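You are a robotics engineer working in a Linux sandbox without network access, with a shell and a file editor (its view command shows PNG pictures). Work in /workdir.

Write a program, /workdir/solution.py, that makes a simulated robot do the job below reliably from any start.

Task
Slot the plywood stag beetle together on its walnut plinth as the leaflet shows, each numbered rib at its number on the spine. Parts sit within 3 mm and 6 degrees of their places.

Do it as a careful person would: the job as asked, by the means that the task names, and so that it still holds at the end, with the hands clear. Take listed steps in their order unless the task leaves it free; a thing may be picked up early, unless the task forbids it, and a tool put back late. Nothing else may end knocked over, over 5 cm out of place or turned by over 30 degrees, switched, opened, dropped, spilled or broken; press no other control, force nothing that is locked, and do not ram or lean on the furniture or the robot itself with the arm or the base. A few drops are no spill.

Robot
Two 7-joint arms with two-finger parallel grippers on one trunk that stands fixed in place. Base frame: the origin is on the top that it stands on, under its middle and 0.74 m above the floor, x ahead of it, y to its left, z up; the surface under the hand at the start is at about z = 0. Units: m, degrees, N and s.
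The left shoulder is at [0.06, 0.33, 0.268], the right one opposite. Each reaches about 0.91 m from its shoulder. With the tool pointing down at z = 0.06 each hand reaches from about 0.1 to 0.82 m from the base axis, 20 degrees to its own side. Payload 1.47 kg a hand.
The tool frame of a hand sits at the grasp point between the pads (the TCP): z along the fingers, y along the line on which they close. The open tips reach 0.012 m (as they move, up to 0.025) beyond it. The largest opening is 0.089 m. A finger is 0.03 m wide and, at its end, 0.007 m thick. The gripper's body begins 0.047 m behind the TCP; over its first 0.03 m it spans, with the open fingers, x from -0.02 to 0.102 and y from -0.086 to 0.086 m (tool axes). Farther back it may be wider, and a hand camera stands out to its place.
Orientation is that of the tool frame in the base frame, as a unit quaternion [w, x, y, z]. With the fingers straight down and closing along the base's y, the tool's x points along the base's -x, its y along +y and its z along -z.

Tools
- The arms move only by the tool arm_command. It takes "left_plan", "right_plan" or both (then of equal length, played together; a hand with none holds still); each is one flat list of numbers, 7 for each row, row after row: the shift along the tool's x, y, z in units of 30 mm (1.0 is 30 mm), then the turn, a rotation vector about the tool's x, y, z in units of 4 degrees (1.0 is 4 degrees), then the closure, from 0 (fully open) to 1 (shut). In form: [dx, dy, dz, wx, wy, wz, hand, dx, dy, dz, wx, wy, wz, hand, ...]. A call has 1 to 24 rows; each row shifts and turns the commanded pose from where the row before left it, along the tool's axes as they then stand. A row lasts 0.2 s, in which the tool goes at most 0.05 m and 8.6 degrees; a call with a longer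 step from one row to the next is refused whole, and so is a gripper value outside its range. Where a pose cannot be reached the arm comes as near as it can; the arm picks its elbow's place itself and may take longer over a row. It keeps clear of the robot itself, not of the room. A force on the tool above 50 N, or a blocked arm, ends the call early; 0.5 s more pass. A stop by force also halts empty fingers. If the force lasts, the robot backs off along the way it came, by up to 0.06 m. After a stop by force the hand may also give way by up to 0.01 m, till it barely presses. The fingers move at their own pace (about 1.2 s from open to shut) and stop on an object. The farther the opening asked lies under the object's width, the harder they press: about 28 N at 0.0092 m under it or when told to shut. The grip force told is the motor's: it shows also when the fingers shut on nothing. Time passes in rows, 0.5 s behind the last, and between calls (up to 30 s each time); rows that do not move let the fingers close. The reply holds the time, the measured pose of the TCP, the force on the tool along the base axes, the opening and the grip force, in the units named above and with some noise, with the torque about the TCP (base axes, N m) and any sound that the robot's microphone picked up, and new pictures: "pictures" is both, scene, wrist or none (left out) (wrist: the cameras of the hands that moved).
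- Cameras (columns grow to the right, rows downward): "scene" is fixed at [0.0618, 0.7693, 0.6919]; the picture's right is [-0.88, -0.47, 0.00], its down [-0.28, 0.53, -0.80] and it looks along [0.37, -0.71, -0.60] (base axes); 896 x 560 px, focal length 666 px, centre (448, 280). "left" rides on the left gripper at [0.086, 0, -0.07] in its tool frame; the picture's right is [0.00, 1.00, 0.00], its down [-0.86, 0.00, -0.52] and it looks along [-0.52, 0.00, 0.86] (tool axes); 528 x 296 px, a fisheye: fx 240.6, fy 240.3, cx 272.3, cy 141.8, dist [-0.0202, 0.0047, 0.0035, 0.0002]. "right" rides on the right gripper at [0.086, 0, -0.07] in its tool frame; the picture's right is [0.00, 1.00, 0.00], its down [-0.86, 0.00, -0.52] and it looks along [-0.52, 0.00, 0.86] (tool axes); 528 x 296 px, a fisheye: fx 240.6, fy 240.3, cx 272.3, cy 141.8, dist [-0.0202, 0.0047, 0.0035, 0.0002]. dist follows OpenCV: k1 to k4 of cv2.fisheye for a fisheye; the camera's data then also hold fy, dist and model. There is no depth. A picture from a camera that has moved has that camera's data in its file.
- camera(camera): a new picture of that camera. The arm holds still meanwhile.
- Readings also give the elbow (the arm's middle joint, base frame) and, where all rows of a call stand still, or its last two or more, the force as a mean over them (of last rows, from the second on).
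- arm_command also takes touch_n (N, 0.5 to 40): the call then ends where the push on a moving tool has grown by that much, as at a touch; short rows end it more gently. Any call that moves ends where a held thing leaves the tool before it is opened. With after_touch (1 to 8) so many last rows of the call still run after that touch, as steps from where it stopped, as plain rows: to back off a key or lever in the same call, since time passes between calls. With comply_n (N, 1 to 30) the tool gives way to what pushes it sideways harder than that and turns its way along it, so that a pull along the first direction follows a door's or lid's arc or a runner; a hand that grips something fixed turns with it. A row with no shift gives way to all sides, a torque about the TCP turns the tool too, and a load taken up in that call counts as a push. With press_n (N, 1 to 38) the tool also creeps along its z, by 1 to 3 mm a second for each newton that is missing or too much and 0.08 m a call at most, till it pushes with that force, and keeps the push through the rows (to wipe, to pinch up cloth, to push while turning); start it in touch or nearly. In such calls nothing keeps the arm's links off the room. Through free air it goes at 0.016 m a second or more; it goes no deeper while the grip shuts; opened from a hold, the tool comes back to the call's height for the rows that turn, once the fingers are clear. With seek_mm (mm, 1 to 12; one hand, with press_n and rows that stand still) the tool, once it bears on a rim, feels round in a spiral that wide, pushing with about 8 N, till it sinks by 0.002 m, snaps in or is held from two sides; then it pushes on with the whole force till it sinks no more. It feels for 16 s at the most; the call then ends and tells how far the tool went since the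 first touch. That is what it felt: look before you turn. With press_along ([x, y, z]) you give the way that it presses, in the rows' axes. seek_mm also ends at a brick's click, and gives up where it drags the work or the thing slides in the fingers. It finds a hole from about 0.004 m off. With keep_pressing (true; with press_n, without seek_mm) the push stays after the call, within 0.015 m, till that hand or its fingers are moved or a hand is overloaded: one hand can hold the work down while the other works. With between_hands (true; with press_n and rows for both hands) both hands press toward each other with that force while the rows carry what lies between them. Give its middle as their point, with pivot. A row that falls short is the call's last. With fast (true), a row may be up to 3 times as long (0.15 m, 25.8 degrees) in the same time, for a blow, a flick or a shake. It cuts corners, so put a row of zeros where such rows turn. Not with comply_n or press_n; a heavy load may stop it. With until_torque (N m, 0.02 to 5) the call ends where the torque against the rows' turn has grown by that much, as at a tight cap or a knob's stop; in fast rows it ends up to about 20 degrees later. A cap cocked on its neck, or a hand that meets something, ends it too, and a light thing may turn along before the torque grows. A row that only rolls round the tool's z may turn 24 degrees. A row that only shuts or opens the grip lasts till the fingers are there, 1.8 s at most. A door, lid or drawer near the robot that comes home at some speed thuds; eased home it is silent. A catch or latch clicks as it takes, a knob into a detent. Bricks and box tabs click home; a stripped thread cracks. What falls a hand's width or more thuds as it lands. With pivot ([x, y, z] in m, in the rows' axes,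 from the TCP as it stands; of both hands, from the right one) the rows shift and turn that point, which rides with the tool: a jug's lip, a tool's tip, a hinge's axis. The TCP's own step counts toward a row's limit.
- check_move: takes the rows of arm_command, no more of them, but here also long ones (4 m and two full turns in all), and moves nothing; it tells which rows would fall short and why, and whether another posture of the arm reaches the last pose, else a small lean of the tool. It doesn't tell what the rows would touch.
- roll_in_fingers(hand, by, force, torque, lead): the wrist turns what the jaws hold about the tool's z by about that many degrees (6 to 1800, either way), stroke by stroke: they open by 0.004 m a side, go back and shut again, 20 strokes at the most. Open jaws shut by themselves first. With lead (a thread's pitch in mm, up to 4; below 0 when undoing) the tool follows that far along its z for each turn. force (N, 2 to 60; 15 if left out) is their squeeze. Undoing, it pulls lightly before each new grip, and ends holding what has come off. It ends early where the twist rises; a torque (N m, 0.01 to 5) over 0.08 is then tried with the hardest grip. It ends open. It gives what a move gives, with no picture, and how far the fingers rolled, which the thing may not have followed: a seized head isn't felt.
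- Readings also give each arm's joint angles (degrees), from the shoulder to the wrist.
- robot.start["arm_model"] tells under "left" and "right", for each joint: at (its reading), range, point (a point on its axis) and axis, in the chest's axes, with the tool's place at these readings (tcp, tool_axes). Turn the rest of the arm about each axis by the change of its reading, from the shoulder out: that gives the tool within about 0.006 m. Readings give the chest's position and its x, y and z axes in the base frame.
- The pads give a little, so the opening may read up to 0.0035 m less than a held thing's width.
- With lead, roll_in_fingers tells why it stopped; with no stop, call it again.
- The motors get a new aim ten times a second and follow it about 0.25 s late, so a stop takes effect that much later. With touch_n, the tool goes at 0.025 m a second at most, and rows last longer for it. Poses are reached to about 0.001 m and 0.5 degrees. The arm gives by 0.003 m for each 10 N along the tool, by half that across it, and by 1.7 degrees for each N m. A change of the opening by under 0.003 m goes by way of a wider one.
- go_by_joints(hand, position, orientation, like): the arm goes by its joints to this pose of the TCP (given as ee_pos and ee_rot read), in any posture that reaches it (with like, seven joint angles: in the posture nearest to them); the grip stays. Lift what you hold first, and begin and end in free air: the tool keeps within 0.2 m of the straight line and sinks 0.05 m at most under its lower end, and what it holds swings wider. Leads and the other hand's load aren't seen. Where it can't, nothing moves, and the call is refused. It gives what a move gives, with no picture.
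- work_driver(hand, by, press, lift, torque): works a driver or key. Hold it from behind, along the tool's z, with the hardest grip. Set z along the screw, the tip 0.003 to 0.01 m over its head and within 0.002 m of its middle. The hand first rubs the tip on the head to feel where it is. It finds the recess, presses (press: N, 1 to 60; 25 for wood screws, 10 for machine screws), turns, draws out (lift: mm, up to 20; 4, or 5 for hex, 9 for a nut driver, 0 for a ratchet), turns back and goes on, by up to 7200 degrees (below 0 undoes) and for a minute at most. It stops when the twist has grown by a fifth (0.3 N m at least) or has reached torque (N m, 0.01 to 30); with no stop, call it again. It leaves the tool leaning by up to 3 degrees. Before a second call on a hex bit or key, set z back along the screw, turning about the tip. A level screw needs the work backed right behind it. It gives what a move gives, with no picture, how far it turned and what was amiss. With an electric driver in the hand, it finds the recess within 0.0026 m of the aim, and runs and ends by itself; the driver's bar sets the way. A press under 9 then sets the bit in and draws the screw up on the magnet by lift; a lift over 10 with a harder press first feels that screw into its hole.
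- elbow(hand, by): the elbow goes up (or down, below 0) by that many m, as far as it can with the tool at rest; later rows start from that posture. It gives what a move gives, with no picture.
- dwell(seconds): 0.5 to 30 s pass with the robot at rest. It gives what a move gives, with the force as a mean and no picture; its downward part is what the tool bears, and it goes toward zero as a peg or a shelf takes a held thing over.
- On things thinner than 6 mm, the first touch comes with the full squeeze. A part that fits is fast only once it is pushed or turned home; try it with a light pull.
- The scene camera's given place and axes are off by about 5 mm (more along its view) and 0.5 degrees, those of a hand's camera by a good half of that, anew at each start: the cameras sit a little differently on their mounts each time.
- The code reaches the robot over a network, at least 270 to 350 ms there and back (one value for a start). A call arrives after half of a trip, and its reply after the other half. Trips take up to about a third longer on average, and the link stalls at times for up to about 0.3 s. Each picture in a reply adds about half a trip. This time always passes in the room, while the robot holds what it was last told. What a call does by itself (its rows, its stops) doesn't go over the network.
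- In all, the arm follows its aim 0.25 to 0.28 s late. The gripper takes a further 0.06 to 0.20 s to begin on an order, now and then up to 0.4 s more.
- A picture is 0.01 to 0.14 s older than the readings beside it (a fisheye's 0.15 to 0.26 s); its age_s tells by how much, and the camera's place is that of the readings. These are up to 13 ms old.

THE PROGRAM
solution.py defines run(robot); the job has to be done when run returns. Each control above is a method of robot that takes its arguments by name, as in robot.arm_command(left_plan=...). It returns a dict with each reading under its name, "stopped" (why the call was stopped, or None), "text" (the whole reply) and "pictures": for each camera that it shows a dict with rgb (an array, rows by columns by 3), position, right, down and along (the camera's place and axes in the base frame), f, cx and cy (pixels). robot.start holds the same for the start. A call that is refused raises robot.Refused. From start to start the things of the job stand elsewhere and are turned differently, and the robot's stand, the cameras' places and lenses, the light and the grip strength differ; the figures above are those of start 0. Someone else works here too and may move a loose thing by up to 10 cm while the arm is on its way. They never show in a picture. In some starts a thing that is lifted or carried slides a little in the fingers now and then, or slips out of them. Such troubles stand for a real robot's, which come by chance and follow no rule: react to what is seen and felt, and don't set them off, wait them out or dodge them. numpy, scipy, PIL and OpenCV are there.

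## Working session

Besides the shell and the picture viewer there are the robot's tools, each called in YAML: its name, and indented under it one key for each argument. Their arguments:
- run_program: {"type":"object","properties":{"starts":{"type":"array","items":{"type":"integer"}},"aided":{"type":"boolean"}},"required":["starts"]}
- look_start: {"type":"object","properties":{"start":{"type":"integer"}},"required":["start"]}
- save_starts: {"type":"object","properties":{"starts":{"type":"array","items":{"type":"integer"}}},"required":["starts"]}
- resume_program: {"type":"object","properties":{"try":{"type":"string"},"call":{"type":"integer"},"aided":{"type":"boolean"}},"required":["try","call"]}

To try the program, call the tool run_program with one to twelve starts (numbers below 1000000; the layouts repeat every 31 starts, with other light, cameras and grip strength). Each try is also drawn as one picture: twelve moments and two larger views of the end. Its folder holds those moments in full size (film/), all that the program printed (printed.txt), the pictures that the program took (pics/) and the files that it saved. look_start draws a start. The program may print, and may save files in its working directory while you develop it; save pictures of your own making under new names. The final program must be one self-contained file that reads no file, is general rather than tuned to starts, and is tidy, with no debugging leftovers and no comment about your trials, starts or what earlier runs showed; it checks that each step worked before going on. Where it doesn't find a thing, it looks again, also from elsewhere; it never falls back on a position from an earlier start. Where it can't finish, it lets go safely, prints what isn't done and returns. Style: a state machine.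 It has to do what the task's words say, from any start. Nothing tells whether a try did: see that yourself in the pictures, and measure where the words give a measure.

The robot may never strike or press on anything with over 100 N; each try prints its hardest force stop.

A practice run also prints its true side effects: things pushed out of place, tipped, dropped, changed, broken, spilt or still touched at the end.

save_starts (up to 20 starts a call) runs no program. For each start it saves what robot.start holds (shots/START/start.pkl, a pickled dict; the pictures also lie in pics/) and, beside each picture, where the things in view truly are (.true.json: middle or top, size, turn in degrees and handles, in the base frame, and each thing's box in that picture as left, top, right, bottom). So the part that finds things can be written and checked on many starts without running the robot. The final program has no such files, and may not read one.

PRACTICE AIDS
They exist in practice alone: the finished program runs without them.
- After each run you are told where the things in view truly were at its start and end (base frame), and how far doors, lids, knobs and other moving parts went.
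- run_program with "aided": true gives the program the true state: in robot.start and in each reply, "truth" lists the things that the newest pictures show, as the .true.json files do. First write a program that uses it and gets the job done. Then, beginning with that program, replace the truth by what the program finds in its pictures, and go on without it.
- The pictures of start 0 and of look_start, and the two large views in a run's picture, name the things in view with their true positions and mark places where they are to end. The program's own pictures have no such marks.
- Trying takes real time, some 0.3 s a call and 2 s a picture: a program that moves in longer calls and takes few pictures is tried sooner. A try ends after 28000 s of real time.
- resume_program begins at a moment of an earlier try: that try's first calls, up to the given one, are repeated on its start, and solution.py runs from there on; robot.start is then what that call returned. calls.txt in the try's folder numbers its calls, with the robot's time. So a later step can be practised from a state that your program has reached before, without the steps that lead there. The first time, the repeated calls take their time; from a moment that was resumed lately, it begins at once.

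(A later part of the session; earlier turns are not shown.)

```bash
cd /workdir; cat runs/034_start187/printed.txt | head -40; grep -v REFUSED runs/034_start187/log.txt | grep -n -i "feeler" | head -30; cat dev/rec.py
```

```text
  found right eye [ 228. -154.   10.] tilt 0 view 19
  found left eye [223. -56.  10.] tilt 0 view 22
  found neck [603. 431.  12.] tilt 0 view 24
  plan neck left cost 4 back [-0. -0. 60.] None
Trouble: the neck has left the fingers
  found neck [556. 546.   3.] tilt 90 view 107
Trouble: the neck had to be drawn out
  found neck [566. 547.   3.] tilt 90 view 121
  plan neck left cost 24 back [-0. -0. 60.] None
  found left eye [375.  18.  10.] tilt 0 view 139
  plan left eye right cost 19 back [-38. -76.  85.] None
  plan right eye left cost 3 back [ 0.  0. 60.] None
Trouble: the feeler does not go in
Trouble: the feeler is not where it was
Trouble: the feeler is not to be seen
Trouble: the feeler is not to be seen
Trouble: the feeler is not to be seen
Trouble: the feeler is not to be seen
Trouble: the feeler is not to be seen
Trouble: the feeler is not to be seen
Trouble: the feeler is not to be seen
Trouble: the feeler is not to be seen
Not done: feeler
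1004:== approach feeler
1010:     fit v159 0.97 | feeler [ 0.1 -0.1 -0.  -0.7  0.   0. ] | feeler 65/65
1011:== grip feeler
1015:== carry feeler
1022:== align feeler
1028:     fit v161 0.82 | feeler [-0.   0.1  0.  -0.  -0.1 -0. ] | feeler 80/96
1029:     fit v161 0.88 | feeler [ 0.4  0.1  0.1  0.  -0.8 -0. ] | feeler 85/95
1030:== insert feeler
1070:== recover feeler
1071:== carry feeler
1076:== align feeler
1082:     fit v163 0.19 | feeler [-0.   0.1 -0.  -0.  -0.  -0.1] | feeler 17/87
1083:     fit v163 0.24 | feeler [-1.4  0.  -1.2  0.   0.9 -0.1] | feeler 22/90
1084:     settle v163 feeler 2 0.35 -51 [365.1  81.6 116.8] [  4. -16.  24.]
1085:     fit v163 0.33 | feeler [ 0.1 -0.  -0.1 -0.   0.   0.1] | feeler 28/84
1086:== insert feeler
1090:== release feeler
1093:== verify feeler
1097:     fit v165 0.19 | feeler [ 0.1 -2.4 -0.9 -0.3  0.5  0.4] | feeler 23/122
1098:== recover feeler
1099:== survey feeler
1194:     fit v178 0.21 | feeler [ 0.5 -0.1  0.1 -0.5  0.   0.6] | feeler 43/206
1201:     fit v181 0.21 | feeler [ 0.2 -0.1 -0.3 -0.3  0.   0.7] | feeler 44/206
1214:     settle v187 feeler 3 0.50 2 [256.5 205.2  60.1] [-149.   -6.  -59.]
1255:     settle v204 feeler 3 0.50 1 [251.5 202.5  61.4] [-132.  -10.  -72.]
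1256:     settle v204 feeler 3 0.71 5 [248.6 200.4  47.3] [-113.  -28. -109.]
1285:== recover feeler
1286:== survey feeler
1319:     fit v229 0.17 | feeler [ 0.2 -0.5 -0.1  0.4 -0.1 -1.8] | feeler 36/214
1326:     fit v232 0.18 | feeler [ 0.1 -1.8  0.9 -0.3 -0.5 -0.6] | feeler 38/212


# ---- dev only: recorder
import pickle, time, traceback
np.set_printoptions(suppress=True, precision=2, linewidth=200)
VIEWS = []
_view_init = View.__init__
def _rec_init(self, arm, picture, hands):
    _view_init(self, arm, picture, hands)
    k = arm.kit
    state = {t.name: (getattr(t.parent, 'name', None), t.local) for t in (k.plinth, *k.racks, k.leaflet, *k.parts)}
    VIEWS.append(dict(picture={n: picture[n] for n in ('rgb', 'f', 'fy', 'cx', 'cy', 'dist')}, hand=arm.name, hands=hands, tag=TAG[0], state=state,
                      cams={a.name: a.camera.local for a in (arm, arm.other)}, truth=LAST[0].get('truth'), call=CALLS[0]))
View.__init__ = _rec_init
TAG = ['']; LAST = [None]; CALLS = [0]; LOG = open('log.txt', 'w')
_call = Arm.call
def _rec_call(self, control, **a):
    try:
        r = _call(self, control, **a)
    except self.robot.Refused as e:
        print('   REFUSED', control, e, a, file=LOG, flush=True); raise
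    LAST[0] = r; CALLS[0] += 1
    extra = [l for l in r['text'].split('\n') if not l.startswith(('left_', 'right_', 'chest', 'time', 'left joints', 'right joints', 'picture'))]
    opts = {k: v for k, v in a.items() if k in ('touch_n', 'press_n', 'seek_mm', 'comply_n', 'pictures')}
    print('   #%d t=%.0f %s %s %s at' % (CALLS[0], r['time'], self.name[0], 'go' if control[0] == 'g' else 'r%d' % (len(a.get(self.name + '_plan', [])) // 7), opts or ''),
          self.pose[:3, 3].round(1), 'err', ((self.pose - self.aim)[:3, 3] if control[0] != 'g' else self.pose[:3, 3] - 1000 * np.array(a['position'])).round(1),
          'F', self.force.round(1), *(['rot', rotation_vector(self.pose @ inverse(AIM[0])).round(2)] if 'touch_n' in a and AIM else []), 'gap %.1f' % self.gap, self.joints.round() if control[0] == 'g' else '', *extra, file=LOG, flush=True)
    return r
Arm.call = _rec_call
AIM = []
_lower = Arm.lower
def _rec_lower(self, target, *a):
    AIM.append(target)
    try: return _lower(self, target, *a)
    finally: AIM.clear()
Arm.lower = _rec_lower
def dump():
    pickle.dump(VIEWS, open('views.pkl', 'wb'))
_fit_run = Fit.run
def _rec_run(self, *a, **k):
    _fit_run(self, *a, **k)
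    if not QUIET[0]:
        moved = ['%s %s' % (getattr(b, 'name', 'cam'), (np.r_[apply(inverse(o) @ b.local, b.middle) - b.middle, rotation_vector(inverse(o) @ b.local)]).round(1)) for b, o in self.origins.items()]
        print('     fit v%d' % (len(VIEWS) - 1), '%.2f' % self.support(), '|', *moved, '|', *['%s %d/%d' % (t.name, m.sum(), len(m)) for t, m in self.agreement.items() if t in self.origins], file=LOG, flush=True)
    return self
Fit.run = _rec_run
QUIET = [0]
_settle = Scout.settle
def _rec_settle(self, views, thing, *a, **k):
    QUIET[0] = 1
    try: f = _settle(self, views, thing, *a, **k)
    finally: QUIET[0] = 0
    if len(views) < 3 or f.evidence() > 0:
        print('     settle v%d' % (len(VIEWS) - 1), thing.name, len(views), '%.2f %.0f' % (f.support(), f.evidence()), thing.pose[:3, 3].round(1), rotation_vector(thing.pose).round(), file=LOG, flush=True)
    return f
Scout.settle = _rec_settle
def _traced(name):
    f = getattr(Job, name)
    def g(self, *a, **k):
        TAG[0] = '%s %s' % (name, self.part.name if self.part else '')
        print('==', TAG[0], file=LOG, flush=True)
        return f(self, *a, **k)
    g.__name__ = name
    setattr(Job, name, g)
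for _n in ('survey', 'pick', 'carry', 'insert', 'choose', 'verify', 'recover', 'align', 'release', 'search', 'hand_over', 'finish', 'approach', 'grip', 'review', 'give_up', 'draw_plinth', 'draw_out', 'hold_up'):
    if hasattr(Job, _n): _traced(_n)
_run = run
def run(robot):
    try: _run(robot)
    finally: dump()
```

```bash
cd /workdir; cat src/c_kit.py
```

```text
# ---------------------------------------------------------------- the kit

Grasp = namedtuple("Grasp", "tool width cost")   # the tool's pose in the part's frame

SPINE = shift(5, 0, 46)   # the spine's place on the plinth
ACROSS = turn(z=90)
RACK_FLOOR = 6
LIGHTLY = 1.5   # newtons; much more ahead of the front legs would lever the tail out of the plinth
LEANS = range(-60, 61, 15)

# name: place along the plinth, foot from the middle, place in the rack
ARCHES = {"wide": (-72, 52, (63, 98)), "medium": (-6, 46, (-63, 102)), "narrow": (65, 40, (63, 58))}
# number: place along the spine, width, height, depth of the slot, place in the rack
RIBS = {1: (-110, 44, 32, 13, (-63, -68)), 2: (-88, 68, 40, 17, (63, -62)),
        3: (-66, 84, 47, 20, (-63, 0)), 4: (-44, 94, 51, 22, (-63, 68)),
        5: (-22, 100, 53, 24, (63, 18)), 6: (0, 88, 51, 22, (-63, 34)),
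        7: (26, 78, 44, 19, (63, -22)), 8: (48, 62, 40, 17, (-63, -34))}


class Seat(namedtuple("Seat", "base place stroke snug force", defaults=[0, 7])):
    """A place for a part on a base.

    The part slides down into it by a stroke, the last of which is snug, and may be pushed with this force.
    """

    @property
    def pose(self):
        return self.base.pose @ self.place


class Part(Thing):
    """A piece of the model: where a rack holds it, its seat in the model, how it may be held."""

    def __init__(self, name, prisms, rack, place, goal, grasps, symmetry=180):
        super().__init__(name, prisms)
        self.parent, self.local, self.goal, self.grasps = rack, place, goal, grasps
        self.turns = [turn(z=angle) for angle in range(0, 360, symmetry)]   # that leave it looking the same
        self.stands = []   # seats in which it can be set down for a new grasp
        self.beds = []   # where it can be laid down, to get at it from all sides
        self.haunts = [Seat(rack, place, 10)] if rack else []   # seats in which to look for it first
        self.spare_grasps = []   # for when it has fallen
        self.trail = []   # the last two spots at which it was taken up or lost
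        self.bumps = []   # unseen things that a finger has met beside it
        self.done = False

    def sit(self, seat):
        self.parent, self.local, self.done = seat.base, seat.place, seat is self.goal

    def leave_trail(self):
        if self.known:
            self.trail = [*self.trail[-1:], self.centre[:2]]

    def lose(self):
        self.leave_trail()
        self.parent, self.local, self.bumps, self.done = None, None, [], False

    def found_loose(self, pose):
        """Takes note of where the part lies. One that belongs flat, like the head, is the same either side up."""
        over = self.high[2] == 6 and pose[2, 2] < 0
        self.attach(None, pose @ shift(z=6) @ turn(x=180) if over else pose)
        if pose[2, 2] < 0.99 or pose[2, 3] > 3 or self.trail:
            self.grasps, self.spare_grasps = self.grasps + self.spare_grasps, []

    def distance(self, a, b):
        """How far any bit of the part moves between two poses, apart from turns that leave it the same."""
        ends = self.points[::9]
        return min(np.linalg.norm(apply(a @ symmetry, ends) - apply(b, ends), axis=1).max() for symmetry in self.turns)


def grasp(x, z, lean=0, cost=0.0, width=6, frame=np.eye(4)):
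    """A grasp from above with the middle of the finger tips at (x, z), leaning toward positive x."""
    tool = frame @ shift(x, 0, z) @ turn(y=lean) @ DOWN @ shift(z=-tip_reach(width))
    return Grasp(tool, width, cost + abs(lean) / 10)


def corner_grasp(x, z, lean, width=6, frame=np.eye(4)):
    """A leaning grasp with the lower corner of the finger tips at (x, z)."""
    return grasp(x - math.copysign(16 * cos(lean), lean), z + 16 * abs(sin(lean)), lean, 0, width, frame)


def beside_slot(z, floor, steepest=60, cost=0.0):
    """Grasps that leave the middle of a cross piece free for the spine."""
    return [grasp(side * (5 + 16 * cos(lean)), max(z, floor + 2 + 16 * sin(lean)), side * lean, cost)
            for side in (1, -1) for lean in range(0, steepest + 1, 15)]


def edge_grasps(sheet, x):
    """Grasps across the height of a sheet that lies on either face."""
    strip = sheet.points[np.abs(sheet.points[:, 0] - x) < 15.5, 2]
    return [grasp(x, -1.7, 0, 4, round(np.ptp(strip)), shift(z=strip.min() + np.ptp(strip) / 2) @ turn(x=angle))
            for angle in (90, -90)]


def face_grasps(sheet):
    """Grasps from all around on the outermost bits of a sheet."""
    grasps = []
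    for lean in range(0, 361 // len(sheet.turns) + 1, 30):
        x, _, z = sheet.points[np.argmax(sheet.points @ (sin(lean) + 0.05, 0, cos(lean)))]
        grasps.append(grasp(x - 13 * sin(lean), z - 13 * cos(lean), lean)._replace(cost=7))
    return grasps


def presses(sheet):
    """Ways of setting the tips of the shut fingers on the upper face of a sheet that has fallen over."""
    face, (points, normals) = sheet.pose @ sheet.prisms[0].frame, sheet.prisms[0].outline(8)
    spots = apply(face, np.insert(points - 4 * normals, 2, 3 * np.sign(face[2, 2]), axis=1))
    frames = [inverse(sheet.pose) @ shift(*spot) @ turn(z=yaw) for spot in spots for yaw in range(0, 360, 30)]
    return [corner_grasp(1.5, 0, lean, 0, frame) for frame in frames for lean in (15, 30, 50) if abs(face[2, 2]) > 0.7]


def make_plinth():
    holes = [rectangle(x, side * foot, 6.3, 10.3) for x, foot, _ in ARCHES.values() for side in (1, -1)]
    holes.append(rectangle(-5, -63, 40.3, 6.3))
    return Thing("plinth", [lying([rectangle(0, 0, 228, 154, 8)], 0, 12, BLACK, BLACK, 10),
                            lying([rectangle(0, 0, 220, 146, 8), *holes], 12, 24, WALNUT, BURNT, 6)])


class Rack(Thing):
    """A board with slots, each (x, y, length). Blurred by shadows, these are drawn but not used as edges."""

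    def __init__(self, name, slots):
        outline = rectangle(0, 0, 260, 250, 10)
        super().__init__(name, [lying([outline], 0, 16, PLY, BURNT, 6)])
        holes = [rectangle(x, y, length + 0.6, 6.4) for x, y, length in slots]
        self.prisms, self.slots = [lying([outline, *holes], 0, 16, PLY, BURNT)], slots

    def stands(self, part):
        foot = np.ptp(part.points[part.points[:, 2] < 10, 0])
        return [Seat(self, shift(x, y, RACK_FLOOR), 10) for x, y, length in self.slots if length > foot - 0.5]


def make_leaflet():
    """The board that leans back from its foot, which runs along y."""
    return Thing("leaflet", [Prism([rectangle(152, 0, 304, 424)], 3, turn(y=-61), PAPER, PAPER, 12)])


def make_extinguisher():
    """The room that the fire extinguisher takes past the table's far right corner, from the table's middle."""
    return Thing("fire extinguisher", [lying([rectangle(665, -875, 200, 600)], 0, 480, UNKNOWN, UNKNOWN, 100)])


def make_arch(name, rack, plinth):
    x, foot, seat = ARCHES[name]
    under = [(16, 34), (16, 41.5), (foot - 11.5, 49), (foot - 5, 19), (foot - 5, 0), (foot + 5, 0)]
    over = [(16, 58), (16, 50.5), (foot - 11, 58.7), (foot - 4.7, 56), (foot + 5, 17.5)]
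    top = mirrored([(3.15, 46), (3.15, 58), *over])
    return Part(name + " leg arch", upright(mirrored(under), top, BLACK, BLACK), rack, shift(*seat, RACK_FLOOR),
                Seat(plinth, shift(x, 0, 12) @ ACROSS, 12, 8, 10), [grasp(0, 37, lean) for lean in LEANS])


def make_spine(rack, plinth):
    bottom = [(-127, 28), (-113, 11), (-91, 0), (91, 0), (126, 33)]
    top = [(-122, 41), (-114, 47), (-107, 52), (-92, 57), (-85, 60), (-70, 64.5), (-63, 67), (-48, 69.5),
           (-41, 71), (-26, 72.5), (-19, 72.5), (-4, 71), (4, 70), (12, 65), (16, 63), (30, 63), (44, 61),
           (51, 58), (58, 56), (62, 46), (81.9, 46), (82, 66), (110, 66), (110.1, 46), (126, 46)]
    bottom = notched(bottom, [(x - SPINE[0, 3], 12) for x, _, _ in ARCHES.values()])
    top = notched(top, [(x, 26 + depth) for x, _, _, depth, _ in RIBS.values()] + [(72, 34), (96, 59)])
    return Part("spine", upright(bottom, top, SHADED_PLY, BURNT), rack, shift(2, 100, RACK_FLOOR),
                Seat(plinth, SPINE, 24, 8, 10), [grasp(-8, 44, lean) for lean in LEANS], 360)


def make_rib(number, rack, spine):
    x, width, height, depth, seat = RIBS[number]
    bottom = notched([(-width / 2, 0), (width / 2, 0)], [(0, depth)])
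    top = notched(dome(width, height, 3.5), [(-20, 21), (20, 21)] if 2 <= number <= 5 else [])
    colour = RED if number <= 6 else BLACK
    grasps = beside_slot(max(height - 27, 14.5), 10)
    if number == 1:   # so small that leaning fingers get hold of it only over the spine
        grasps = beside_slot(14.5, 10, 15) + [grasp(8 * side, 26, 60 * side) for side in (1, -1)]
    return Part(f"rib {number}", upright(bottom, top, colour, colour), rack, shift(*seat, RACK_FLOOR),
                Seat(spine, shift(x, 0, 26) @ ACROSS, height - 4, depth - 4, 7 if number > 1 else 3.5), grasps)


def make_neck(spine):
    bottom = notched(mirrored([(14, 0), (24, 12)]), [(0, 12)])
    return Part("neck", upright(bottom, mirrored([(24, 24)]), SHADED_PLY, BURNT), None, None,
                Seat(spine, shift(72, 0, 22) @ ACROSS, 24, 8, 6), beside_slot(9, 0) + beside_slot(13, 10, 15, 3))


def make_rail(side, rack, spine):
    bottom = notched([(-45, 0), (45, 0)], [(x, 6) for x in (-33, -11, 11, 33)])
    grasps = [grasp(-11, 33), grasp(-24, 30, -19), corner_grasp(5, 29.5, 15), corner_grasp(1.5, 28, 30),
              corner_grasp(-2, 28.5, 45), corner_grasp(-2, 28.5, -45)]
    return Part(f"{'left' if side > 0 else 'right'} wing rail", upright(bottom, dome(90, 40, 7), SHADED_PLY, BURNT),
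                rack, shift(-62 * side, 55, RACK_FLOOR), Seat(spine, shift(-55, 20 * side, 41.7), 34, 3), grasps)


def make_head(rack, spine):
    half = [(-32, 19), (-29.5, 24.5), (-24, 27), (27, 27), (32, 25.5), (35, 22), (52, 29), (74, 25.5), (88, 11),
            (88, 5), (81, 5), (70.5, 18), (66.5, 18.5), (63.5, 11.5), (60, 11.5), (55, 20.5), (52, 20.5), (36, 13)]
    outline = half + [(x, -y) for x, y in half[::-1]]
    holes = [rectangle(0, 0, 28.3, 6.3), circle(24, 15, 2.7), circle(24, -15, 2.7)]
    return Part("head", [lying([outline, *holes], 0, 6, GREY, BLACK)], rack, shift(-58, -72, 26),
                Seat(spine, shift(96, 0, 46), 20, 16.5, LIGHTLY), [grasp(12, -3, lean, width=54) for lean in LEANS], 360)


class Eye(Part):
    """A domed bead on a stem."""

    glossy = True

    def __init__(self, side, head):
        solids = [lying([circle(0, 0, 2.5)], 0, 5, YELLOW, YELLOW), lying([circle(0, 0, 6.3)], 5, 13.2, YELLOW, YELLOW),
                  Ball(6.3, shift(z=13.2), YELLOW)]
        grasps = [grasp(x, 8, 0, x / 8, 13, ACROSS) for x in (0, 7, 10.5)]
        grasps += [corner_grasp(x, 6.8, lean, 13, ACROSS) for x, lean in ((6, 15), (3, 30), (1, 45), (-4.5, 90))]
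        grasps.append(grasp(-4.5, -12, 90, 0, 5, ACROSS))   # by the stem, to pass it to the other hand
        super().__init__(f"{'left' if side > 0 else 'right'} eye", solids, None, None,
                         Seat(head, shift(24, 15 * side, 1), 5, 2.5, LIGHTLY), grasps, 10)
        self.rests = [np.eye(4), *(turn(z=angle) @ shift(0, 12, 6.5) @ turn(x=90) for angle in range(0, 360, 15))]
        self.spare_grasps = [grasp(x, -4.5, 0, 9, 19, shift(z=9.7) @ turn(x=90) @ turn(y=90)) for x in (0, 11, -11)]
        self.spare_grasps += [grasp(x, -5.2, 0, 9, 5, turn(x=180)) for x in (0, 11)]
        self.spare_grasps += [corner_grasp(-1.5, 6.8, 64, 13, ACROSS)]
        self.spare_grasps += [corner_grasp(-4, -5, 64, width, shift(z=9.7) @ turn(x=90) @ turn(z=yaw))._replace(cost=12)
                              for yaw, width in ((0, 19), (90, 13), (180, 19), (270, 13))]

    def either_way_up(self, views):
        """The pose, overturned if the eye stands and shows a shaded stem over a lit shoulder instead of a lit dome."""
        shades = np.zeros(2)
        for view in views:
            near = unit((view.pose - self.pose)[:2, 3])
            shades += view.colours(view.project(self.pose[:3, 3] + [[(*2.5 * near, 17), (*4.5 * near, 14.5)]]))[0].sum(1)
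        over = self.pose[2, 2] > 0.9 and shades[0] < 0.9 * shades[1]
        return self.pose @ shift(z=19.5) @ turn(x=180) if over else self.pose

    def contour(self, viewer):
        sight = unit(viewer - (0, 0, 13.2))
        side = unit(np.cross((0, 0, 1), sight))
        normals = circle(0, 0, 6.3) / 6.3 @ (side, np.cross(sight, side))
        normals = normals[normals[:, 2] > 0]
        flanks = [sign * radius * side + (0, 0, z) for sign in (1, -1)
                  for radius, heights in ((2.5, (1, 2.5, 4)), (6.3, (6, 7.5, 9, 10.5, 12))) for z in heights]
        rims = self.points[:, 2] < 6
        return (np.vstack([6.3 * normals + (0, 0, 13.2), flanks, self.points[rims]]),
                np.vstack([np.cross(sight, normals), [(0, 0, 1)] * len(flanks), self.tangents[rims]]))


def make_plate(rack, plinth):
    prisms = upright(mirrored([(20, 0), (20, 12), (38, 12)]), mirrored([(38, 32)]), SHADED_PLY, BURNT)
    grasps = [corner_grasp(x, 14, lean, 76, turn(z=-90)) for x, lean in ((27, 0), (24, 10), (18, 20), (10, 35), (3, 50))]
    return Part("title plate", prisms, rack, shift(-62, 10, RACK_FLOOR),
                Seat(plinth, shift(-5, -63, 12), 12, 8), grasps)


def make_feeler(rack, spine):
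    under = [(13, 0), (13, 4), (29.5, 8), (41, 23), (45, 25), (46.5, 29)]
    over = [(13, 14), (13, 10.3), (26, 13.4), (36.4, 27), (37, 32), (41.5, 33.8), (45, 32)]
    prisms = upright(notched(mirrored(under), [(0, 7)]), mirrored(over), BLACK, BLACK)
    grasps = [grasp(side * 38, 14.5 + lean / 4, side * lean) for side in (1, -1) for lean in (0, 15, 30)]
    return Part("feeler", prisms, rack, shift(63, -102, RACK_FLOOR),
                Seat(spine, shift(96, 0, 52) @ ACROSS, 14, 3.5, LIGHTLY), grasps)


class Kit:
    """All that stands on the table; the parts are listed in the leaflet's order."""

    def __init__(self):
        slots = [(*seat, 2 * foot + 10) for _, foot, seat in ARCHES.values()]
        slots += [(*seat, width) for _, width, _, _, seat in RIBS.values()] + [(63, -102, 64), (-63, -102, 48)]
        ribs = Rack("rack of the ribs", slots)
        rest = Rack("rack of the spine", [(-3, 100, 214), (62, 55, 90), (-62, 55, 90), (-62, 10, 40), (50, 5, 5), (95, 5, 5)])
        self.plinth, self.racks, self.leaflet = make_plinth(), [ribs, rest], make_leaflet()
        self.extinguisher = make_extinguisher()
        self.spine = spine = make_spine(rest, self.plinth)
        self.neck, self.head = make_neck(spine), make_head(rest, spine)
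        self.eyes = [Eye(1, self.head), Eye(-1, self.head)]
        self.arches = [make_arch(name, ribs, self.plinth) for name in ARCHES]
        self.parts = [*self.arches, spine, *(make_rib(number, ribs, spine) for number in RIBS), self.neck,
                      make_rail(1, rest, spine), make_rail(-1, rest, spine), self.head, *self.eyes,
                      make_plate(rest, self.plinth), make_feeler(ribs, spine)]
        for part in set(self.parts) - {self.head, *self.eyes}:
            waists = (0, 40) if part in self.arches else (-45, 35) if part is spine else (0, 17)
            part.spare_grasps = sum((edge_grasps(part, x) for x in waists), face_grasps(part))
            part.stands = ribs.stands(part) + rest.stands(part)
        spine.stands, self.head.stands = [Seat(rest, spine.local, 10)], [Seat(rest, self.head.local, 0)]
        self.head.spare_grasps = [grasp(x, 1.3, 0, 4, 54) for x in (12, -9)]
        for eye in self.eyes:
            eye.stands = [Seat(rest, shift(x, y, 11), 5) for x, y, _ in rest.slots[-2:]]
            eye.beds = [Seat(rest, shift(75, -70, 16) @ pose, 3) for pose in eye.rests[1::6]]

    def scenery(self):
        return [thing for thing in (self.leaflet, self.extinguisher) if thing.known]

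    def things(self):
        return self.scenery() + [thing for thing in (self.plinth, *self.racks, *self.parts) if thing.known]

    def resting(self, but=None):
        """The things that no hand holds."""
        return [thing for thing in self.things() if not thing.held and thing is not but]

    def todo(self):
        return [part for part in self.parts if not part.done]

    def earlier(self, part):
        """The parts still to be put in before this one."""
        return [other for other in self.parts[:self.parts.index(part)] if not other.done]

    def on(self, carrier):
        return [part for part in self.parts if part.parent is carrier and part.known]

    def stack(self, thing):
        """A thing and all that it carries."""
        return [thing, *(carried for part in self.on(thing) for carried in self.stack(part))]

    def vacant(self, part, seat):
        """Whether a seat is free for a part, and leaves room for a hand at the loose ones."""
        return all(distance_to([other], apply(seat.pose, part.points), np.inf).min() > (5 if other.parent else 30)
                   for other in self.resting(part) if isinstance(other, Part))

    def around(self, part):
        """The parts that hem in a loose one, the nearest first."""
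        gaps = {other: distance_to([other], apply(part.pose, part.points), np.inf).min() for other in self.todo()}
        return [other for other in sorted(gaps, key=gaps.get) if other is not part and gaps[other] < 25 and not part.parent]

    def slides(self, part, way):
        """Whether a loose part can be shifted like this without meeting anything or leaving what it lies on."""
        others, shifts = self.resting(part) + part.bumps, np.linspace((0, 0, 3), way[:3, 3] + (0, 0, 3), 9)
        gaps = distance_to(others, apply(part.pose, part.points) + shifts[:, None]).min(1)
        heights = distance_to([self.plinth, *self.racks], part.centre + shifts)
        return gaps.min() > min(gaps[0], 2) - 0.5 and heights.max() < heights[0] + 1

    def room_for(self, thing, pose):
        """Whether the table is free for a thing at this pose."""
        others = [other for other in self.resting() if other.root is not thing]
        return distance_to(others, apply(shift(z=12) @ pose, thing.points)).min() > 10

    def seat_at(self, pose):
        return Seat(self.plinth, inverse(self.plinth.pose) @ pose, 20)

    @contextmanager
    def imagining(self, parts):
        """For the while, takes these parts to be in their places."""
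        before = [(part.parent, part.local) for part in parts]
        for part in parts:
            part.parent, part.local = part.goal.base, part.goal.place
        yield
        for part, state in zip(parts, before):
            part.parent, part.local = state
```

```bash
cd /workdir; grep -v REFUSED runs/034_start187/log.txt | sed -n 1004,1098p | cut -c1-230
```

```text
== approach feeler
   #636 t=1531 l r2  at [361.3  75.1 239.8] err [ 0.5 -0.1 -0.2] F [-0.6  0.   0.4] gap 19.9 
   #637 t=1535 l go  at [260.4 466.6 240.1] err [-0.5  0.4  0.1] F [-0.6  0.   0.1] gap 19.9 [ -41.  -38.   -3.  147.    9.   82. -135.]
   #638 t=1541 l r17 {'touch_n': 6} at [260.1 465.5 107.7] err [-0.8 -0.7 -0.4] F [ 0.5  0.3 -0.3] gap 19.9 
   #639 t=1542 l r1 {'pictures': 'wrist'} at [260.1 465.7 108. ] err [-0.8 -0.5 -0.1] F [-0.2 -0.1 -0.2] gap 19.9 
     fit v159 0.98 | rack of the ribs [ 0.1 -0.   0.   0.   0.  -0. ] | rack of the ribs 98/99
     fit v159 0.97 | feeler [ 0.1 -0.1 -0.  -0.7  0.   0. ] | feeler 65/65
== grip feeler
   #640 t=1546 l r13 {'touch_n': 4} at [260.4 465.8  47.5] err [-0.3 -0.4 -0.6] F [ 0.  -0.1  0.3] gap 19.9 
   #641 t=1548 l r1  at [260.3 465.7  47.5] err [-0.4 -0.5 -0.6] F [-0.1 -0.1  0.2] gap 6.1 
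   #642 t=1550 l r8  at [259.7 465.4 108.7] err [-1.  -0.8  0.6] F [-0.1  0.6 -0.5] gap 6.1 
== carry feeler
   #643 t=1552 r r4  at [249.7 146.2 188.8] err [ 0.2 -0.7 -1.2] F [ 0.2  0.7 -0.8] gap 82.9 
   #644 t=1554 r go  at [ 458.7 -257.1  280.6] err [-0.  -0.4  0. ] F [ 0.2 -0.7  0. ] gap 82.9 [ 10. -17.   3. 126.  -5.  67.  26.]
   #645 t=1556 r go  at [ 257.6 -528.1  330.5] err [-0.4 -0.1  0.5] F [ 1.   0.5 -0.3] gap 82.9 [-44. -39.  -1. 134.  -1.  85.   1.]
   #646 t=1558 l r3  at [259.5 464.9 189.5] err [-1.2 -1.3 -0.5] F [-0.5 -0.5 -0.8] gap 6.1 
   #647 t=1563 l go  at [318.3  60.6 189.9] err [ 0.1 -0.4 -0.1] F [ 0.5 -0.8 -1.1] gap 6.1 [ 49. -18.   4. 144. -17.  53.  86.]
   #648 t=1565 l r3 {'touch_n': 6} at [317.9  61.2 168.8] err [-0.3  0.2  0.3] F [-0.5  0.   0. ] gap 6.1 
== align feeler
   #649 t=1568 r go  at [425.2  -5.  236.5] err [ 0.1 -0.7  0.5] F [-0.3  0.3  0.2] gap 82.9 [ 28.  10.  -4. 110.  42.  78.  59.]
   #650 t=1569 r r1 {'pictures': 'wrist'} at [425.2  -5.1 236.4] err [ 0.1 -0.8  0.4] F [-0.1 -0.1  0.1] gap 82.9 
   #651 t=1570 l r1 {'pictures': 'wrist'} at [317.8  61.1 169. ] err [-0.4  0.1  0.5] F [-0.3  0.3 -0. ] gap 6.1 
     fit v161 0.89 | plinth [ 0.1 -0.2  0.   0.   0.   0.2] | plinth 199/217
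     fit v161 0.87 | spine [ 0.   0.  -0.   0.3  0.   0. ] | spine 121/145
     fit v161 0.82 | feeler [-0.   0.1  0.  -0.  -0.1 -0. ] | feeler 80/96
     fit v161 0.88 | feeler [ 0.4  0.1  0.1  0.  -0.8 -0. ] | feeler 85/95
== insert feeler
   #652 t=1576 l r5 {'touch_n': 3} at [318.6  60.6 156.4] err [-0.1 -0.4  0.7] F [0.3 0.5 0.3] gap 6.1 
   #653 t=1580 l r24 {'touch_n': 1.5} at [319.   60.6 147.3] err [0. 0. 0.] F [0.1 0.6 0.1] rot [0.29 0.01 0.14] gap 6.1  stopped in row 20 (left hand): the force on the tool changed by as much as was asked; the commanded pose now
   #654 t=1583 l r19 {'touch_n': 1.5} at [319.3  60.3 144.1] err [0. 0. 0.] F [ 0.4  0.6 -0.3] rot [ 0.21 -0.14  0.15] gap 6.1  stopped in row 10 (left hand): the force on the tool changed by as much as was asked; the commanded po
   #655 t=1585 l r13 {'touch_n': 1.5} at [319.2  60.4 143.8] err [0. 0. 0.] F [-0.2  0.2  0.8] rot [ 0.11 -0.16  0.02] gap 6.1  stopped in row 5 (left hand): the force on the tool changed by as much as was asked; the commanded pos
   #656 t=1586 l r2  at [319.3  61.  145.9] err [-0.1  0.6 -0.7] F [ 0.  -0.5 -1.3] gap 6.1 
   #657 t=1588 l r18 {'touch_n': 1.5} at [319.6  60.7 144.3] err [0. 0. 0.] F [-0.5  0.3 -0.2] rot [-0.23  0.25  0.09] gap 6.1  stopped in row 6 (left hand): the force on the tool changed by as much as was asked; the commanded pos
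   #658 t=1589 l r2  at [319.7  61.2 145.9] err [ 0.3  1.1 -0.7] F [-0.7 -0.5 -0.9] gap 6.1 
   #659 t=1592 l r18 {'touch_n': 1.5} at [319.7  60.7 144.3] err [0. 0. 0.] F [-0.6 -0.5  1.1] rot [-0.06  0.3  -0.36] gap 6.1  stopped in row 8 (left hand): the force on the tool changed by as much as was asked; the commanded pos
   #660 t=1593 l r2  at [319.5  60.8 146.8] err [-0.1  0.1  0.2] F [-0.6  0.1 -0.4] gap 6.1 
   #661 t=1596 l r18 {'touch_n': 1.5} at [319.6  60.9 143.1] err [0. 0. 0.] F [-0.6  1.   0.4] rot [-0.12 -0.42 -0.5 ] gap 6.1  stopped in row 10 (left hand): the force on the tool changed by as much as was asked; the commanded po
   #662 t=1597 l r3  at [318.9  60.5 145.9] err [-0.   0.2 -0.7] F [ 0.2  0.  -0.2] gap 6.1 
   #663 t=1600 l r18 {'touch_n': 1.5} at [319.   60.5 143.3] err [0. 0. 0.] F [0.4 0.3 0.1] rot [ 0.4  -0.23  0.64] gap 6.1  stopped in row 9 (left hand): the force on the tool changed by as much as was asked; the commanded pose n
   #664 t=1601 l r3  at [319.4  60.1 145.7] err [-0.4 -0.  -0.9] F [ 0.2  2.2 -1.8] gap 6.1 
   #665 t=1603 l r18 {'touch_n': 1.5} at [319.8  59.9 144.4] err [0. 0. 0.] F [-0.7  1.2  0.6] rot [-0.19  0.61  0.12] gap 6.1  stopped in row 7 (left hand): the force on the tool changed by as much as was asked; the commanded pos
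   #666 t=1604 l r2  at [319.1  61.  145.8] err [-0.1  0.1 -0.8] F [-0.4  0.5 -1.2] gap 6.1 
   #667 t=1607 l r18 {'touch_n': 1.5} at [319.6  60.8 143.7] err [0. 0. 0.] F [0.6 0.3 1.2] rot [-0.18 -0.2  -0.38] gap 6.1  stopped in row 9 (left hand): the force on the tool changed by as much as was asked; the commanded pose n
   #668 t=1608 l r3  at [319.1  60.5 145.5] err [ 0.   0.7 -1.1] F [-0.3  2.2 -1. ] gap 6.1 
   #669 t=1611 l r18 {'touch_n': 1.5} at [319.8  60.4 143.6] err [0. 0. 0.] F [0.1 0.7 0.1] rot [-0.11 -0.07 -0.25] gap 6.1  stopped in row 10 (left hand): the force on the tool changed by as much as was asked; the commanded pose 
   #670 t=1613 l r3  at [318.7  60.4 146.1] err [-1.3 -0.2 -0.5] F [ 0.5  0.  -1.1] gap 6.1 
   #671 t=1615 l r18 {'touch_n': 1.5} at [319.6  60.5 143.8] err [0. 0. 0.] F [0.5 0.4 0.1] rot [-0.04  0.03  0.83] gap 6.1  stopped in row 9 (left hand): the force on the tool changed by as much as was asked; the commanded pose n
   #672 t=1616 l r2  at [318.7  61.4 145.8] err [-0.   0.7 -0.8] F [ 0.  -0.1 -1.2] gap 6.1 
   #673 t=1619 l r18 {'touch_n': 1.5} at [318.7  60.8 144. ] err [0. 0. 0.] F [0.7 0.5 1. ] rot [ 0.08 -0.03  0.  ] gap 6.1  stopped in row 7 (left hand): the force on the tool changed by as much as was asked; the commanded pose n
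   #674 t=1620 l r2  at [319.7  60.1 146.4] err [ 0.   0.4 -0.2] F [-1.4  1.1 -0.4] gap 6.1 
   #675 t=1622 l r18 {'touch_n': 1.5} at [320.1  60.3 145.1] err [0. 0. 0.] F [-0.5  2.1  0.8] rot [ 0.03  0.09 -0.7 ] gap 6.1  stopped in row 5 (left hand): the force on the tool changed by as much as was asked; the commanded pos
   #676 t=1623 l r2  at [319.5  60.  146.7] err [-0.1 -1.1  0.1] F [0.4 0.1 0.3] gap 6.1 
   #677 t=1625 l r18 {'touch_n': 1.5} at [319.9  60.3 143.6] err [0. 0. 0.] F [-0.1  0.4  0.1] rot [ 0.22  0.   -0.21] gap 6.1  stopped in row 8 (left hand): the force on the tool changed by as much as was asked; the commanded pos
   #678 t=1627 l r3  at [318.   60.7 146.7] err [-0.6  0.7  0.1] F [ 0.5 -0.1 -1.2] gap 6.1 
   #679 t=1629 l r18 {'touch_n': 1.5} at [319.1  60.8 144.1] err [0. 0. 0.] F [ 0.3  0.9 -0.4] rot [-0.21 -0.24  0.79] gap 6.1  stopped in row 9 (left hand): the force on the tool changed by as much as was asked; the commanded pos
   #680 t=1630 l r2  at [319.1  60.1 145.4] err [-1.1 -0.1 -1.2] F [-0.4  1.1 -1.7] gap 6.1 
   #681 t=1632 l r18 {'touch_n': 1.5} at [319.2  59.8 144.3] err [0. 0. 0.] F [-0.1  1.  -0.1] rot [ 0.22  0.   -0.21] gap 6.1  stopped in row 6 (left hand): the force on the tool changed by as much as was asked; the commanded pos
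   #682 t=1634 l r2  at [319.1  60.2 146.7] err [ 0.3 -0.9  0.1] F [0.2 0.3 0. ] gap 6.1 
   #683 t=1637 l r18 {'touch_n': 1.5} at [319.8  61.5 143.3] err [0. 0. 0.] F [ 0.2 -0.2  0. ] rot [-0.34  0.13 -0.63] gap 6.1  stopped in row 11 (left hand): the force on the tool changed by as much as was asked; the commanded po
   #684 t=1638 l r3  at [319.4  59.8 146.2] err [ 0.2  0.3 -0.4] F [-0.9  1.4 -3.1] gap 6.1 
   #685 t=1641 l r18 {'touch_n': 1.5} at [319.4  59.6 143.5] err [0. 0. 0.] F [0.8 0.1 1.4] rot [ 0.21 -0.04  0.86] gap 6.1  stopped in row 9 (left hand): the force on the tool changed by as much as was asked; the commanded pose n
   #686 t=1642 l r3  at [320.   60.9 145.9] err [-0.1 -0.1 -0.7] F [ 0.1 -0.2 -0.3] gap 6.1 
   #687 t=1645 l r18 {'touch_n': 1.5} at [320.3  61.  142.9] err [0. 0. 0.] F [-0.5 -0.2 -0.1] rot [ 0.26 -0.01  0.39] gap 6.1  stopped in row 9 (left hand): the force on the tool changed by as much as was asked; the commanded pos
   #688 t=1646 l r3  at [318.5  61.4 146.3] err [ 0.1  1.  -0.3] F [-0.9  0.5 -1.5] gap 6.1 
   #689 t=1649 l r18 {'touch_n': 1.5} at [319.2  60.5 143.8] err [0. 0. 0.] F [-0.1  0.5  0.3] rot [-0.16  0.07 -0.98] gap 6.1  stopped in row 10 (left hand): the force on the tool changed by as much as was asked; the commanded po
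   #690 t=1651 l r8  at [317.3  61.9 170.7] err [-1.9  1.4 -2.1] F [-0.3  2.5 -2.9] gap 6.1 
== recover feeler
== carry feeler
   #691 t=1654 r go  at [ 257.7 -529.   330.3] err [-0.3 -1.   0.3] F [-1.2 -0.5  0.3] gap 82.9 [-44. -39.  -1. 134.  -0.  85.   0.]
   #692 t=1655 l r1  at [317.   61.6 187.5] err [-2.2  1.1 -2.5] F [-1.8  4.2 -4. ] gap 6.1 
   #693 t=1660 l go  at [399.3  96.8 189.6] err [-0.1  0.  -0.4] F [-0.2 -0.2 -0.6] gap 6.1 [  26.   -2.    2.  124.   13.   67. -133.]
   #694 t=1662 l r3 {'touch_n': 6} at [399.4  97.  167.6] err [ 0.   0.2 -0.7] F [ 0.1  0.  -0.4] gap 6.1 
== align feeler
   #695 t=1665 r go  at [375.7 -26.8 235.4] err [-0.1 -0.4 -0.1] F [-0.2  0.5  0.1] gap 82.9 [ 24. -14.   3. 140.  53.  53.  76.]
   #696 t=1666 r r1 {'pictures': 'wrist'} at [376.1 -26.7 235.6] err [ 0.3 -0.3  0.1] F [-0.2 -0.   0. ] gap 82.9 
   #697 t=1667 l r1 {'pictures': 'wrist'} at [399.5  97.  167.6] err [ 0.1  0.2 -0.7] F [-0.3  0.4 -0.5] gap 6.1 
     fit v163 0.28 | plinth [1.7 0.1 0.  0.  0.  0.2] | plinth 184/258
     fit v163 0.10 | spine [ 0.1 -0.6 -0.1 -0.1 -0.1  0.2] | spine 15/141
     fit v163 0.19 | feeler [-0.   0.1 -0.  -0.  -0.  -0.1] | feeler 17/87
     fit v163 0.24 | feeler [-1.4  0.  -1.2  0.   0.9 -0.1] | feeler 22/90
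     settle v163 feeler 2 0.35 -51 [365.1  81.6 116.8] [  4. -16.  24.]
     fit v163 0.33 | feeler [ 0.1 -0.  -0.1 -0.   0.   0.1] | feeler 28/84
== insert feeler
   #698 t=1675 l r5 {'touch_n': 3} at [400.8  95.1 156.2] err [ 1.1 -0.5  0.4] F [-0.3 -0.4 -0.6] gap 6.1  heard: thud
   #699 t=1680 l r24 {'touch_n': 1.5} at [399.4  95.3 143.6] err [-0.3 -0.3 -0.4] F [ 1.3  0.6 -0.3] rot [-0.04 -0.06 -0.18] gap 6.1 
   #700 t=1684 l r12 {'touch_n': 1.5} at [398.3  94.8 138.3] err [-1.4 -0.8  0.2] F [-0.2 -0.3 -0.2] rot [-0.04 -0.06 -0.18] gap 6.1 
== release feeler
   #701 t=1685 l r1  at [398.5  94.8 137.2] err [-1.2 -0.8 -0.9] F [ 0.2 -0.  -0. ] gap 12.9 
   #702 t=1687 l r6  at [398.5  95.4 187.7] err [-1.2 -0.2 -0.4] F [0.1 0.2 0.7] gap 12.9 
== verify feeler
   #703 t=1688 l r1 {'pictures': 'wrist'} at [398.7  95.1 187.8] err [-1.  -0.5 -0.3] F [-0.2  0.1  0.1] gap 12.9 
   #704 t=1689 r r1 {'pictures': 'wrist'} at [376.1 -26.6 235.6] err [ 0.3 -0.2  0.1] F [-0.3 -0.1 -0.2] gap 82.9 
     fit v165 0.29 | plinth [ 0.1 -0.   0.   0.   0.  -0. ] | plinth 221/271
     fit v165 0.19 | feeler [ 0.1 -2.4 -0.9 -0.3  0.5  0.4] | feeler 23/122
== recover feeler
```

```bash
cd /workdir; cat dev/tries.py; python dev/tries.py 029 030 034 2>&1 | grep -i -E "feeler|plate" | head -40
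```

```text
import glob,collections,sys
R=collections.defaultdict(list)
for f in sorted(sum((glob.glob(f'/workdir/runs/{r}_*/log.txt') for r in sys.argv[1:]),[])):
    cur=None
    for l in open(f):
        if l.startswith('=='):
            cur=l[10:].strip() if l.startswith('== insert') else None
            if cur: R[cur].append(-1)
        elif cur and 'touch_n' in l: R[cur][-1]+=1
for k,v in R.items(): print('%-16s'%k,' '.join('%d'%x for x in sorted(v)))
title plate      1 1 1 1 2 2 2 2 2 2 2 2 2 2 3 3 3 3 4 5 5 6 8 9 10 18 18 18 18 18 18 18 18 18 18 19
feeler           2 2 2 2 2 2 2 2 2 2 2 2 2 2 3 3 4 4 4 6 6 14 20 20 21
```

```bash
cd /workdir; cat > dev/ins.py <<'E'
import glob,sys,re
name=sys.argv[1]; least=int(sys.argv[2])
for f in sorted(sum((glob.glob(f'/workdir/runs/{r}_*/log.txt') for r in sys.argv[3:]),[])):
    cur=None
    for l in open(f):
        if l.startswith('=='):
            if cur and len(cur)>least:
                print(f.split('/')[-2], l.split()[1], ' '.join(cur)); print()
            cur=[] if l.strip()=='== insert '+name else None; z0=None
        elif cur is not None and '#' in l:
            v=[[float(x) for x in m.split()] for m in re.findall(r'\[([-\d\. ]+)\]',l)]
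            if z0 is None: z0=v[0][2]-v[1][2]-{'feeler':17,'title plate':15,'head':23}.get(name,0)
            cur.append('%s%.1f(%.1f)'%('v' if 'touch_n' in l else '^',v[0][2]-z0,v[2][2]))
E
python dev/ins.py feeler 0 029 030 034
```

```text
029_start127 release v17.0(0.2) v4.8(-0.1) v0.6(0.4)

029_start128 recover v16.7(-0.8) v5.0(-0.5) v3.6(0.5) v3.4(1.6) ^6.8(-0.7) v4.4(-0.5) ^6.5(-1.4) v3.4(0.7) ^6.6(-0.4) v3.6(0.4) ^5.9(0.1) v3.9(1.4) ^6.2(-0.2) v3.8(0.6) ^4.6(-0.3) v4.0(1.2) ^7.5(0.0) v3.3(0.0) ^6.4(0.1) v3.6(0.8) ^5.9(0.1) v3.6(0.6) ^5.7(-0.8) v3.9(0.8) ^6.4(0.6) v3.7(1.3) ^6.2(0.1) v3.7(1.2) ^5.8(0.6) v3.7(-0.4) ^6.1(-1.3) v3.8(0.8) ^5.8(0.0) v3.7(0.4) ^6.5(-0.2) v3.7(0.9) ^5.9(0.0) v4.4(-0.1) ^33.6(0.9)

029_start128 release v15.9(0.3) v5.1(-0.4) v0.3(1.7)

029_start129 release v16.6(0.6) v7.8(0.3) v7.7(1.0) ^10.0(-0.2) v2.4(1.1) v2.4(0.6) ^2.5(0.6) v2.4(0.8) ^2.7(1.2) v2.6(0.0) ^2.7(1.1) v2.6(-0.6) ^2.5(-0.2) v2.3(1.2) ^2.7(0.8) v2.6(0.6) ^2.7(1.2) v2.6(0.9) ^2.6(0.9) v2.6(1.2) ^2.8(0.3) v2.7(1.8) ^2.8(0.5) v2.5(1.4) ^2.7(0.4) v2.6(1.0) ^3.6(0.1) v2.7(0.0) ^2.8(0.8) v2.6(0.5) ^2.6(-0.1) v2.5(0.0) ^2.5(-0.4) v2.4(0.8) ^2.4(0.6) v2.4(0.7) ^2.7(1.1) v2.6(1.0) ^2.7(-0.2) v2.7(1.0)

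029_start133 release v16.8(0.6) v5.0(-0.1) v5.3(-0.2) v0.2(1.1)

029_start136 release v17.1(0.0) v5.2(0.6) v-0.2(-0.4)

029_start141 release v16.7(0.3) v4.8(0.6) v4.7(-0.4) v4.2(-0.5) ^7.5(-0.9) v-0.3(-0.3)

029_start142 release v17.5(0.3) v4.5(0.3) v0.8(-0.3)

029_start143 release v17.1(0.6) v4.9(0.0) v-0.0(0.9)

029_start145 release v17.9(-1.4) v5.8(0.5) v0.3(-0.3)

029_start146 release v16.3(-1.2) v5.7(-0.1) v1.3(0.6) v1.3(1.1) ^1.4(0.5) v1.3(1.1)

029_start147 release v16.6(0.8) v5.8(-0.3) v1.0(0.6)

030_start149 release v16.9(-1.5) v5.1(0.6) v4.8(-0.9) ^8.6(0.0) v4.0(1.3) ^7.6(-0.6) v5.7(-0.5) ^7.7(0.2) v6.8(1.6) ^7.8(-0.3) v-0.3(1.0)

030_start150 release v17.4(-0.9) v3.6(-0.3) v0.1(0.8)

030_start151 release v17.5(-0.7) v6.1(0.5) v6.0(0.6) ^8.5(-0.4) v0.5(-0.2)

030_start153 release v17.2(0.1) v5.5(-0.7) v1.0(0.8)

030_start158 release v16.2(0.0) v4.9(0.3) v4.8(0.3) ^7.7(-0.1) v4.7(0.2) ^7.0(0.1) v6.4(0.0) ^7.5(1.4) v4.9(0.7) ^7.6(0.6) v4.7(1.1) ^7.7(0.6) v5.8(0.3) ^7.8(-0.1) v4.9(-0.1) ^7.3(-0.7) v5.4(0.9) ^7.2(-0.6) v5.0(0.5) ^7.6(-0.7) v5.0(0.4) ^7.6(-0.3) v5.3(1.1) ^7.7(0.4) v5.6(0.3) ^7.9(-0.1) v-0.4(0.8)

030_start162 release v16.7(0.0) v4.0(0.9) v0.5(0.6)

030_start164 release v17.6(-0.9) v5.3(0.1) v5.0(0.4) v5.0(1.5) ^6.7(0.9) v4.4(0.4) ^8.7(-0.7) v4.7(1.2) ^7.3(0.1) v1.9(0.6)

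030_start166 release v16.6(0.3) v4.3(-0.2) v1.1(1.0) v1.1(0.6) ^1.1(0.4) v1.0(-0.1)

030_start175 release v17.5(-1.0) v4.9(-0.4) v0.8(0.7)

034_start16 release v16.7(-0.5) v5.2(0.6) v0.5(-0.2)

034_start181 release v17.3(-0.3) v5.1(0.9) v0.2(0.6)

034_start187 recover v17.7(0.3) v8.6(0.1) v5.4(-0.3) v5.1(0.8) ^7.2(-1.3) v5.6(-0.2) ^7.2(-0.9) v5.6(1.1) ^8.1(-0.4) v4.4(0.4) ^7.2(-0.2) v4.6(0.1) ^7.0(-1.8) v5.7(0.6) ^7.1(-1.2) v5.0(1.2) ^6.8(-1.0) v4.9(0.1) ^7.4(-1.1) v5.1(0.1) ^7.1(-1.2) v5.3(1.0) ^7.7(-0.4) v6.4(0.8) ^8.0(0.3) v4.9(0.1) ^8.0(-1.2) v5.4(-0.4) ^6.7(-1.7) v5.6(-0.1) ^8.0(0.0) v4.6(0.0) ^7.5(-3.1) v4.8(1.4) ^7.2(-0.3) v4.2(-0.1) ^7.6(-1.5) v5.1(0.3) ^32.0(-2.9)

034_start187 release v17.4(-0.6) v4.8(-0.3) v-0.5(-0.2)
```

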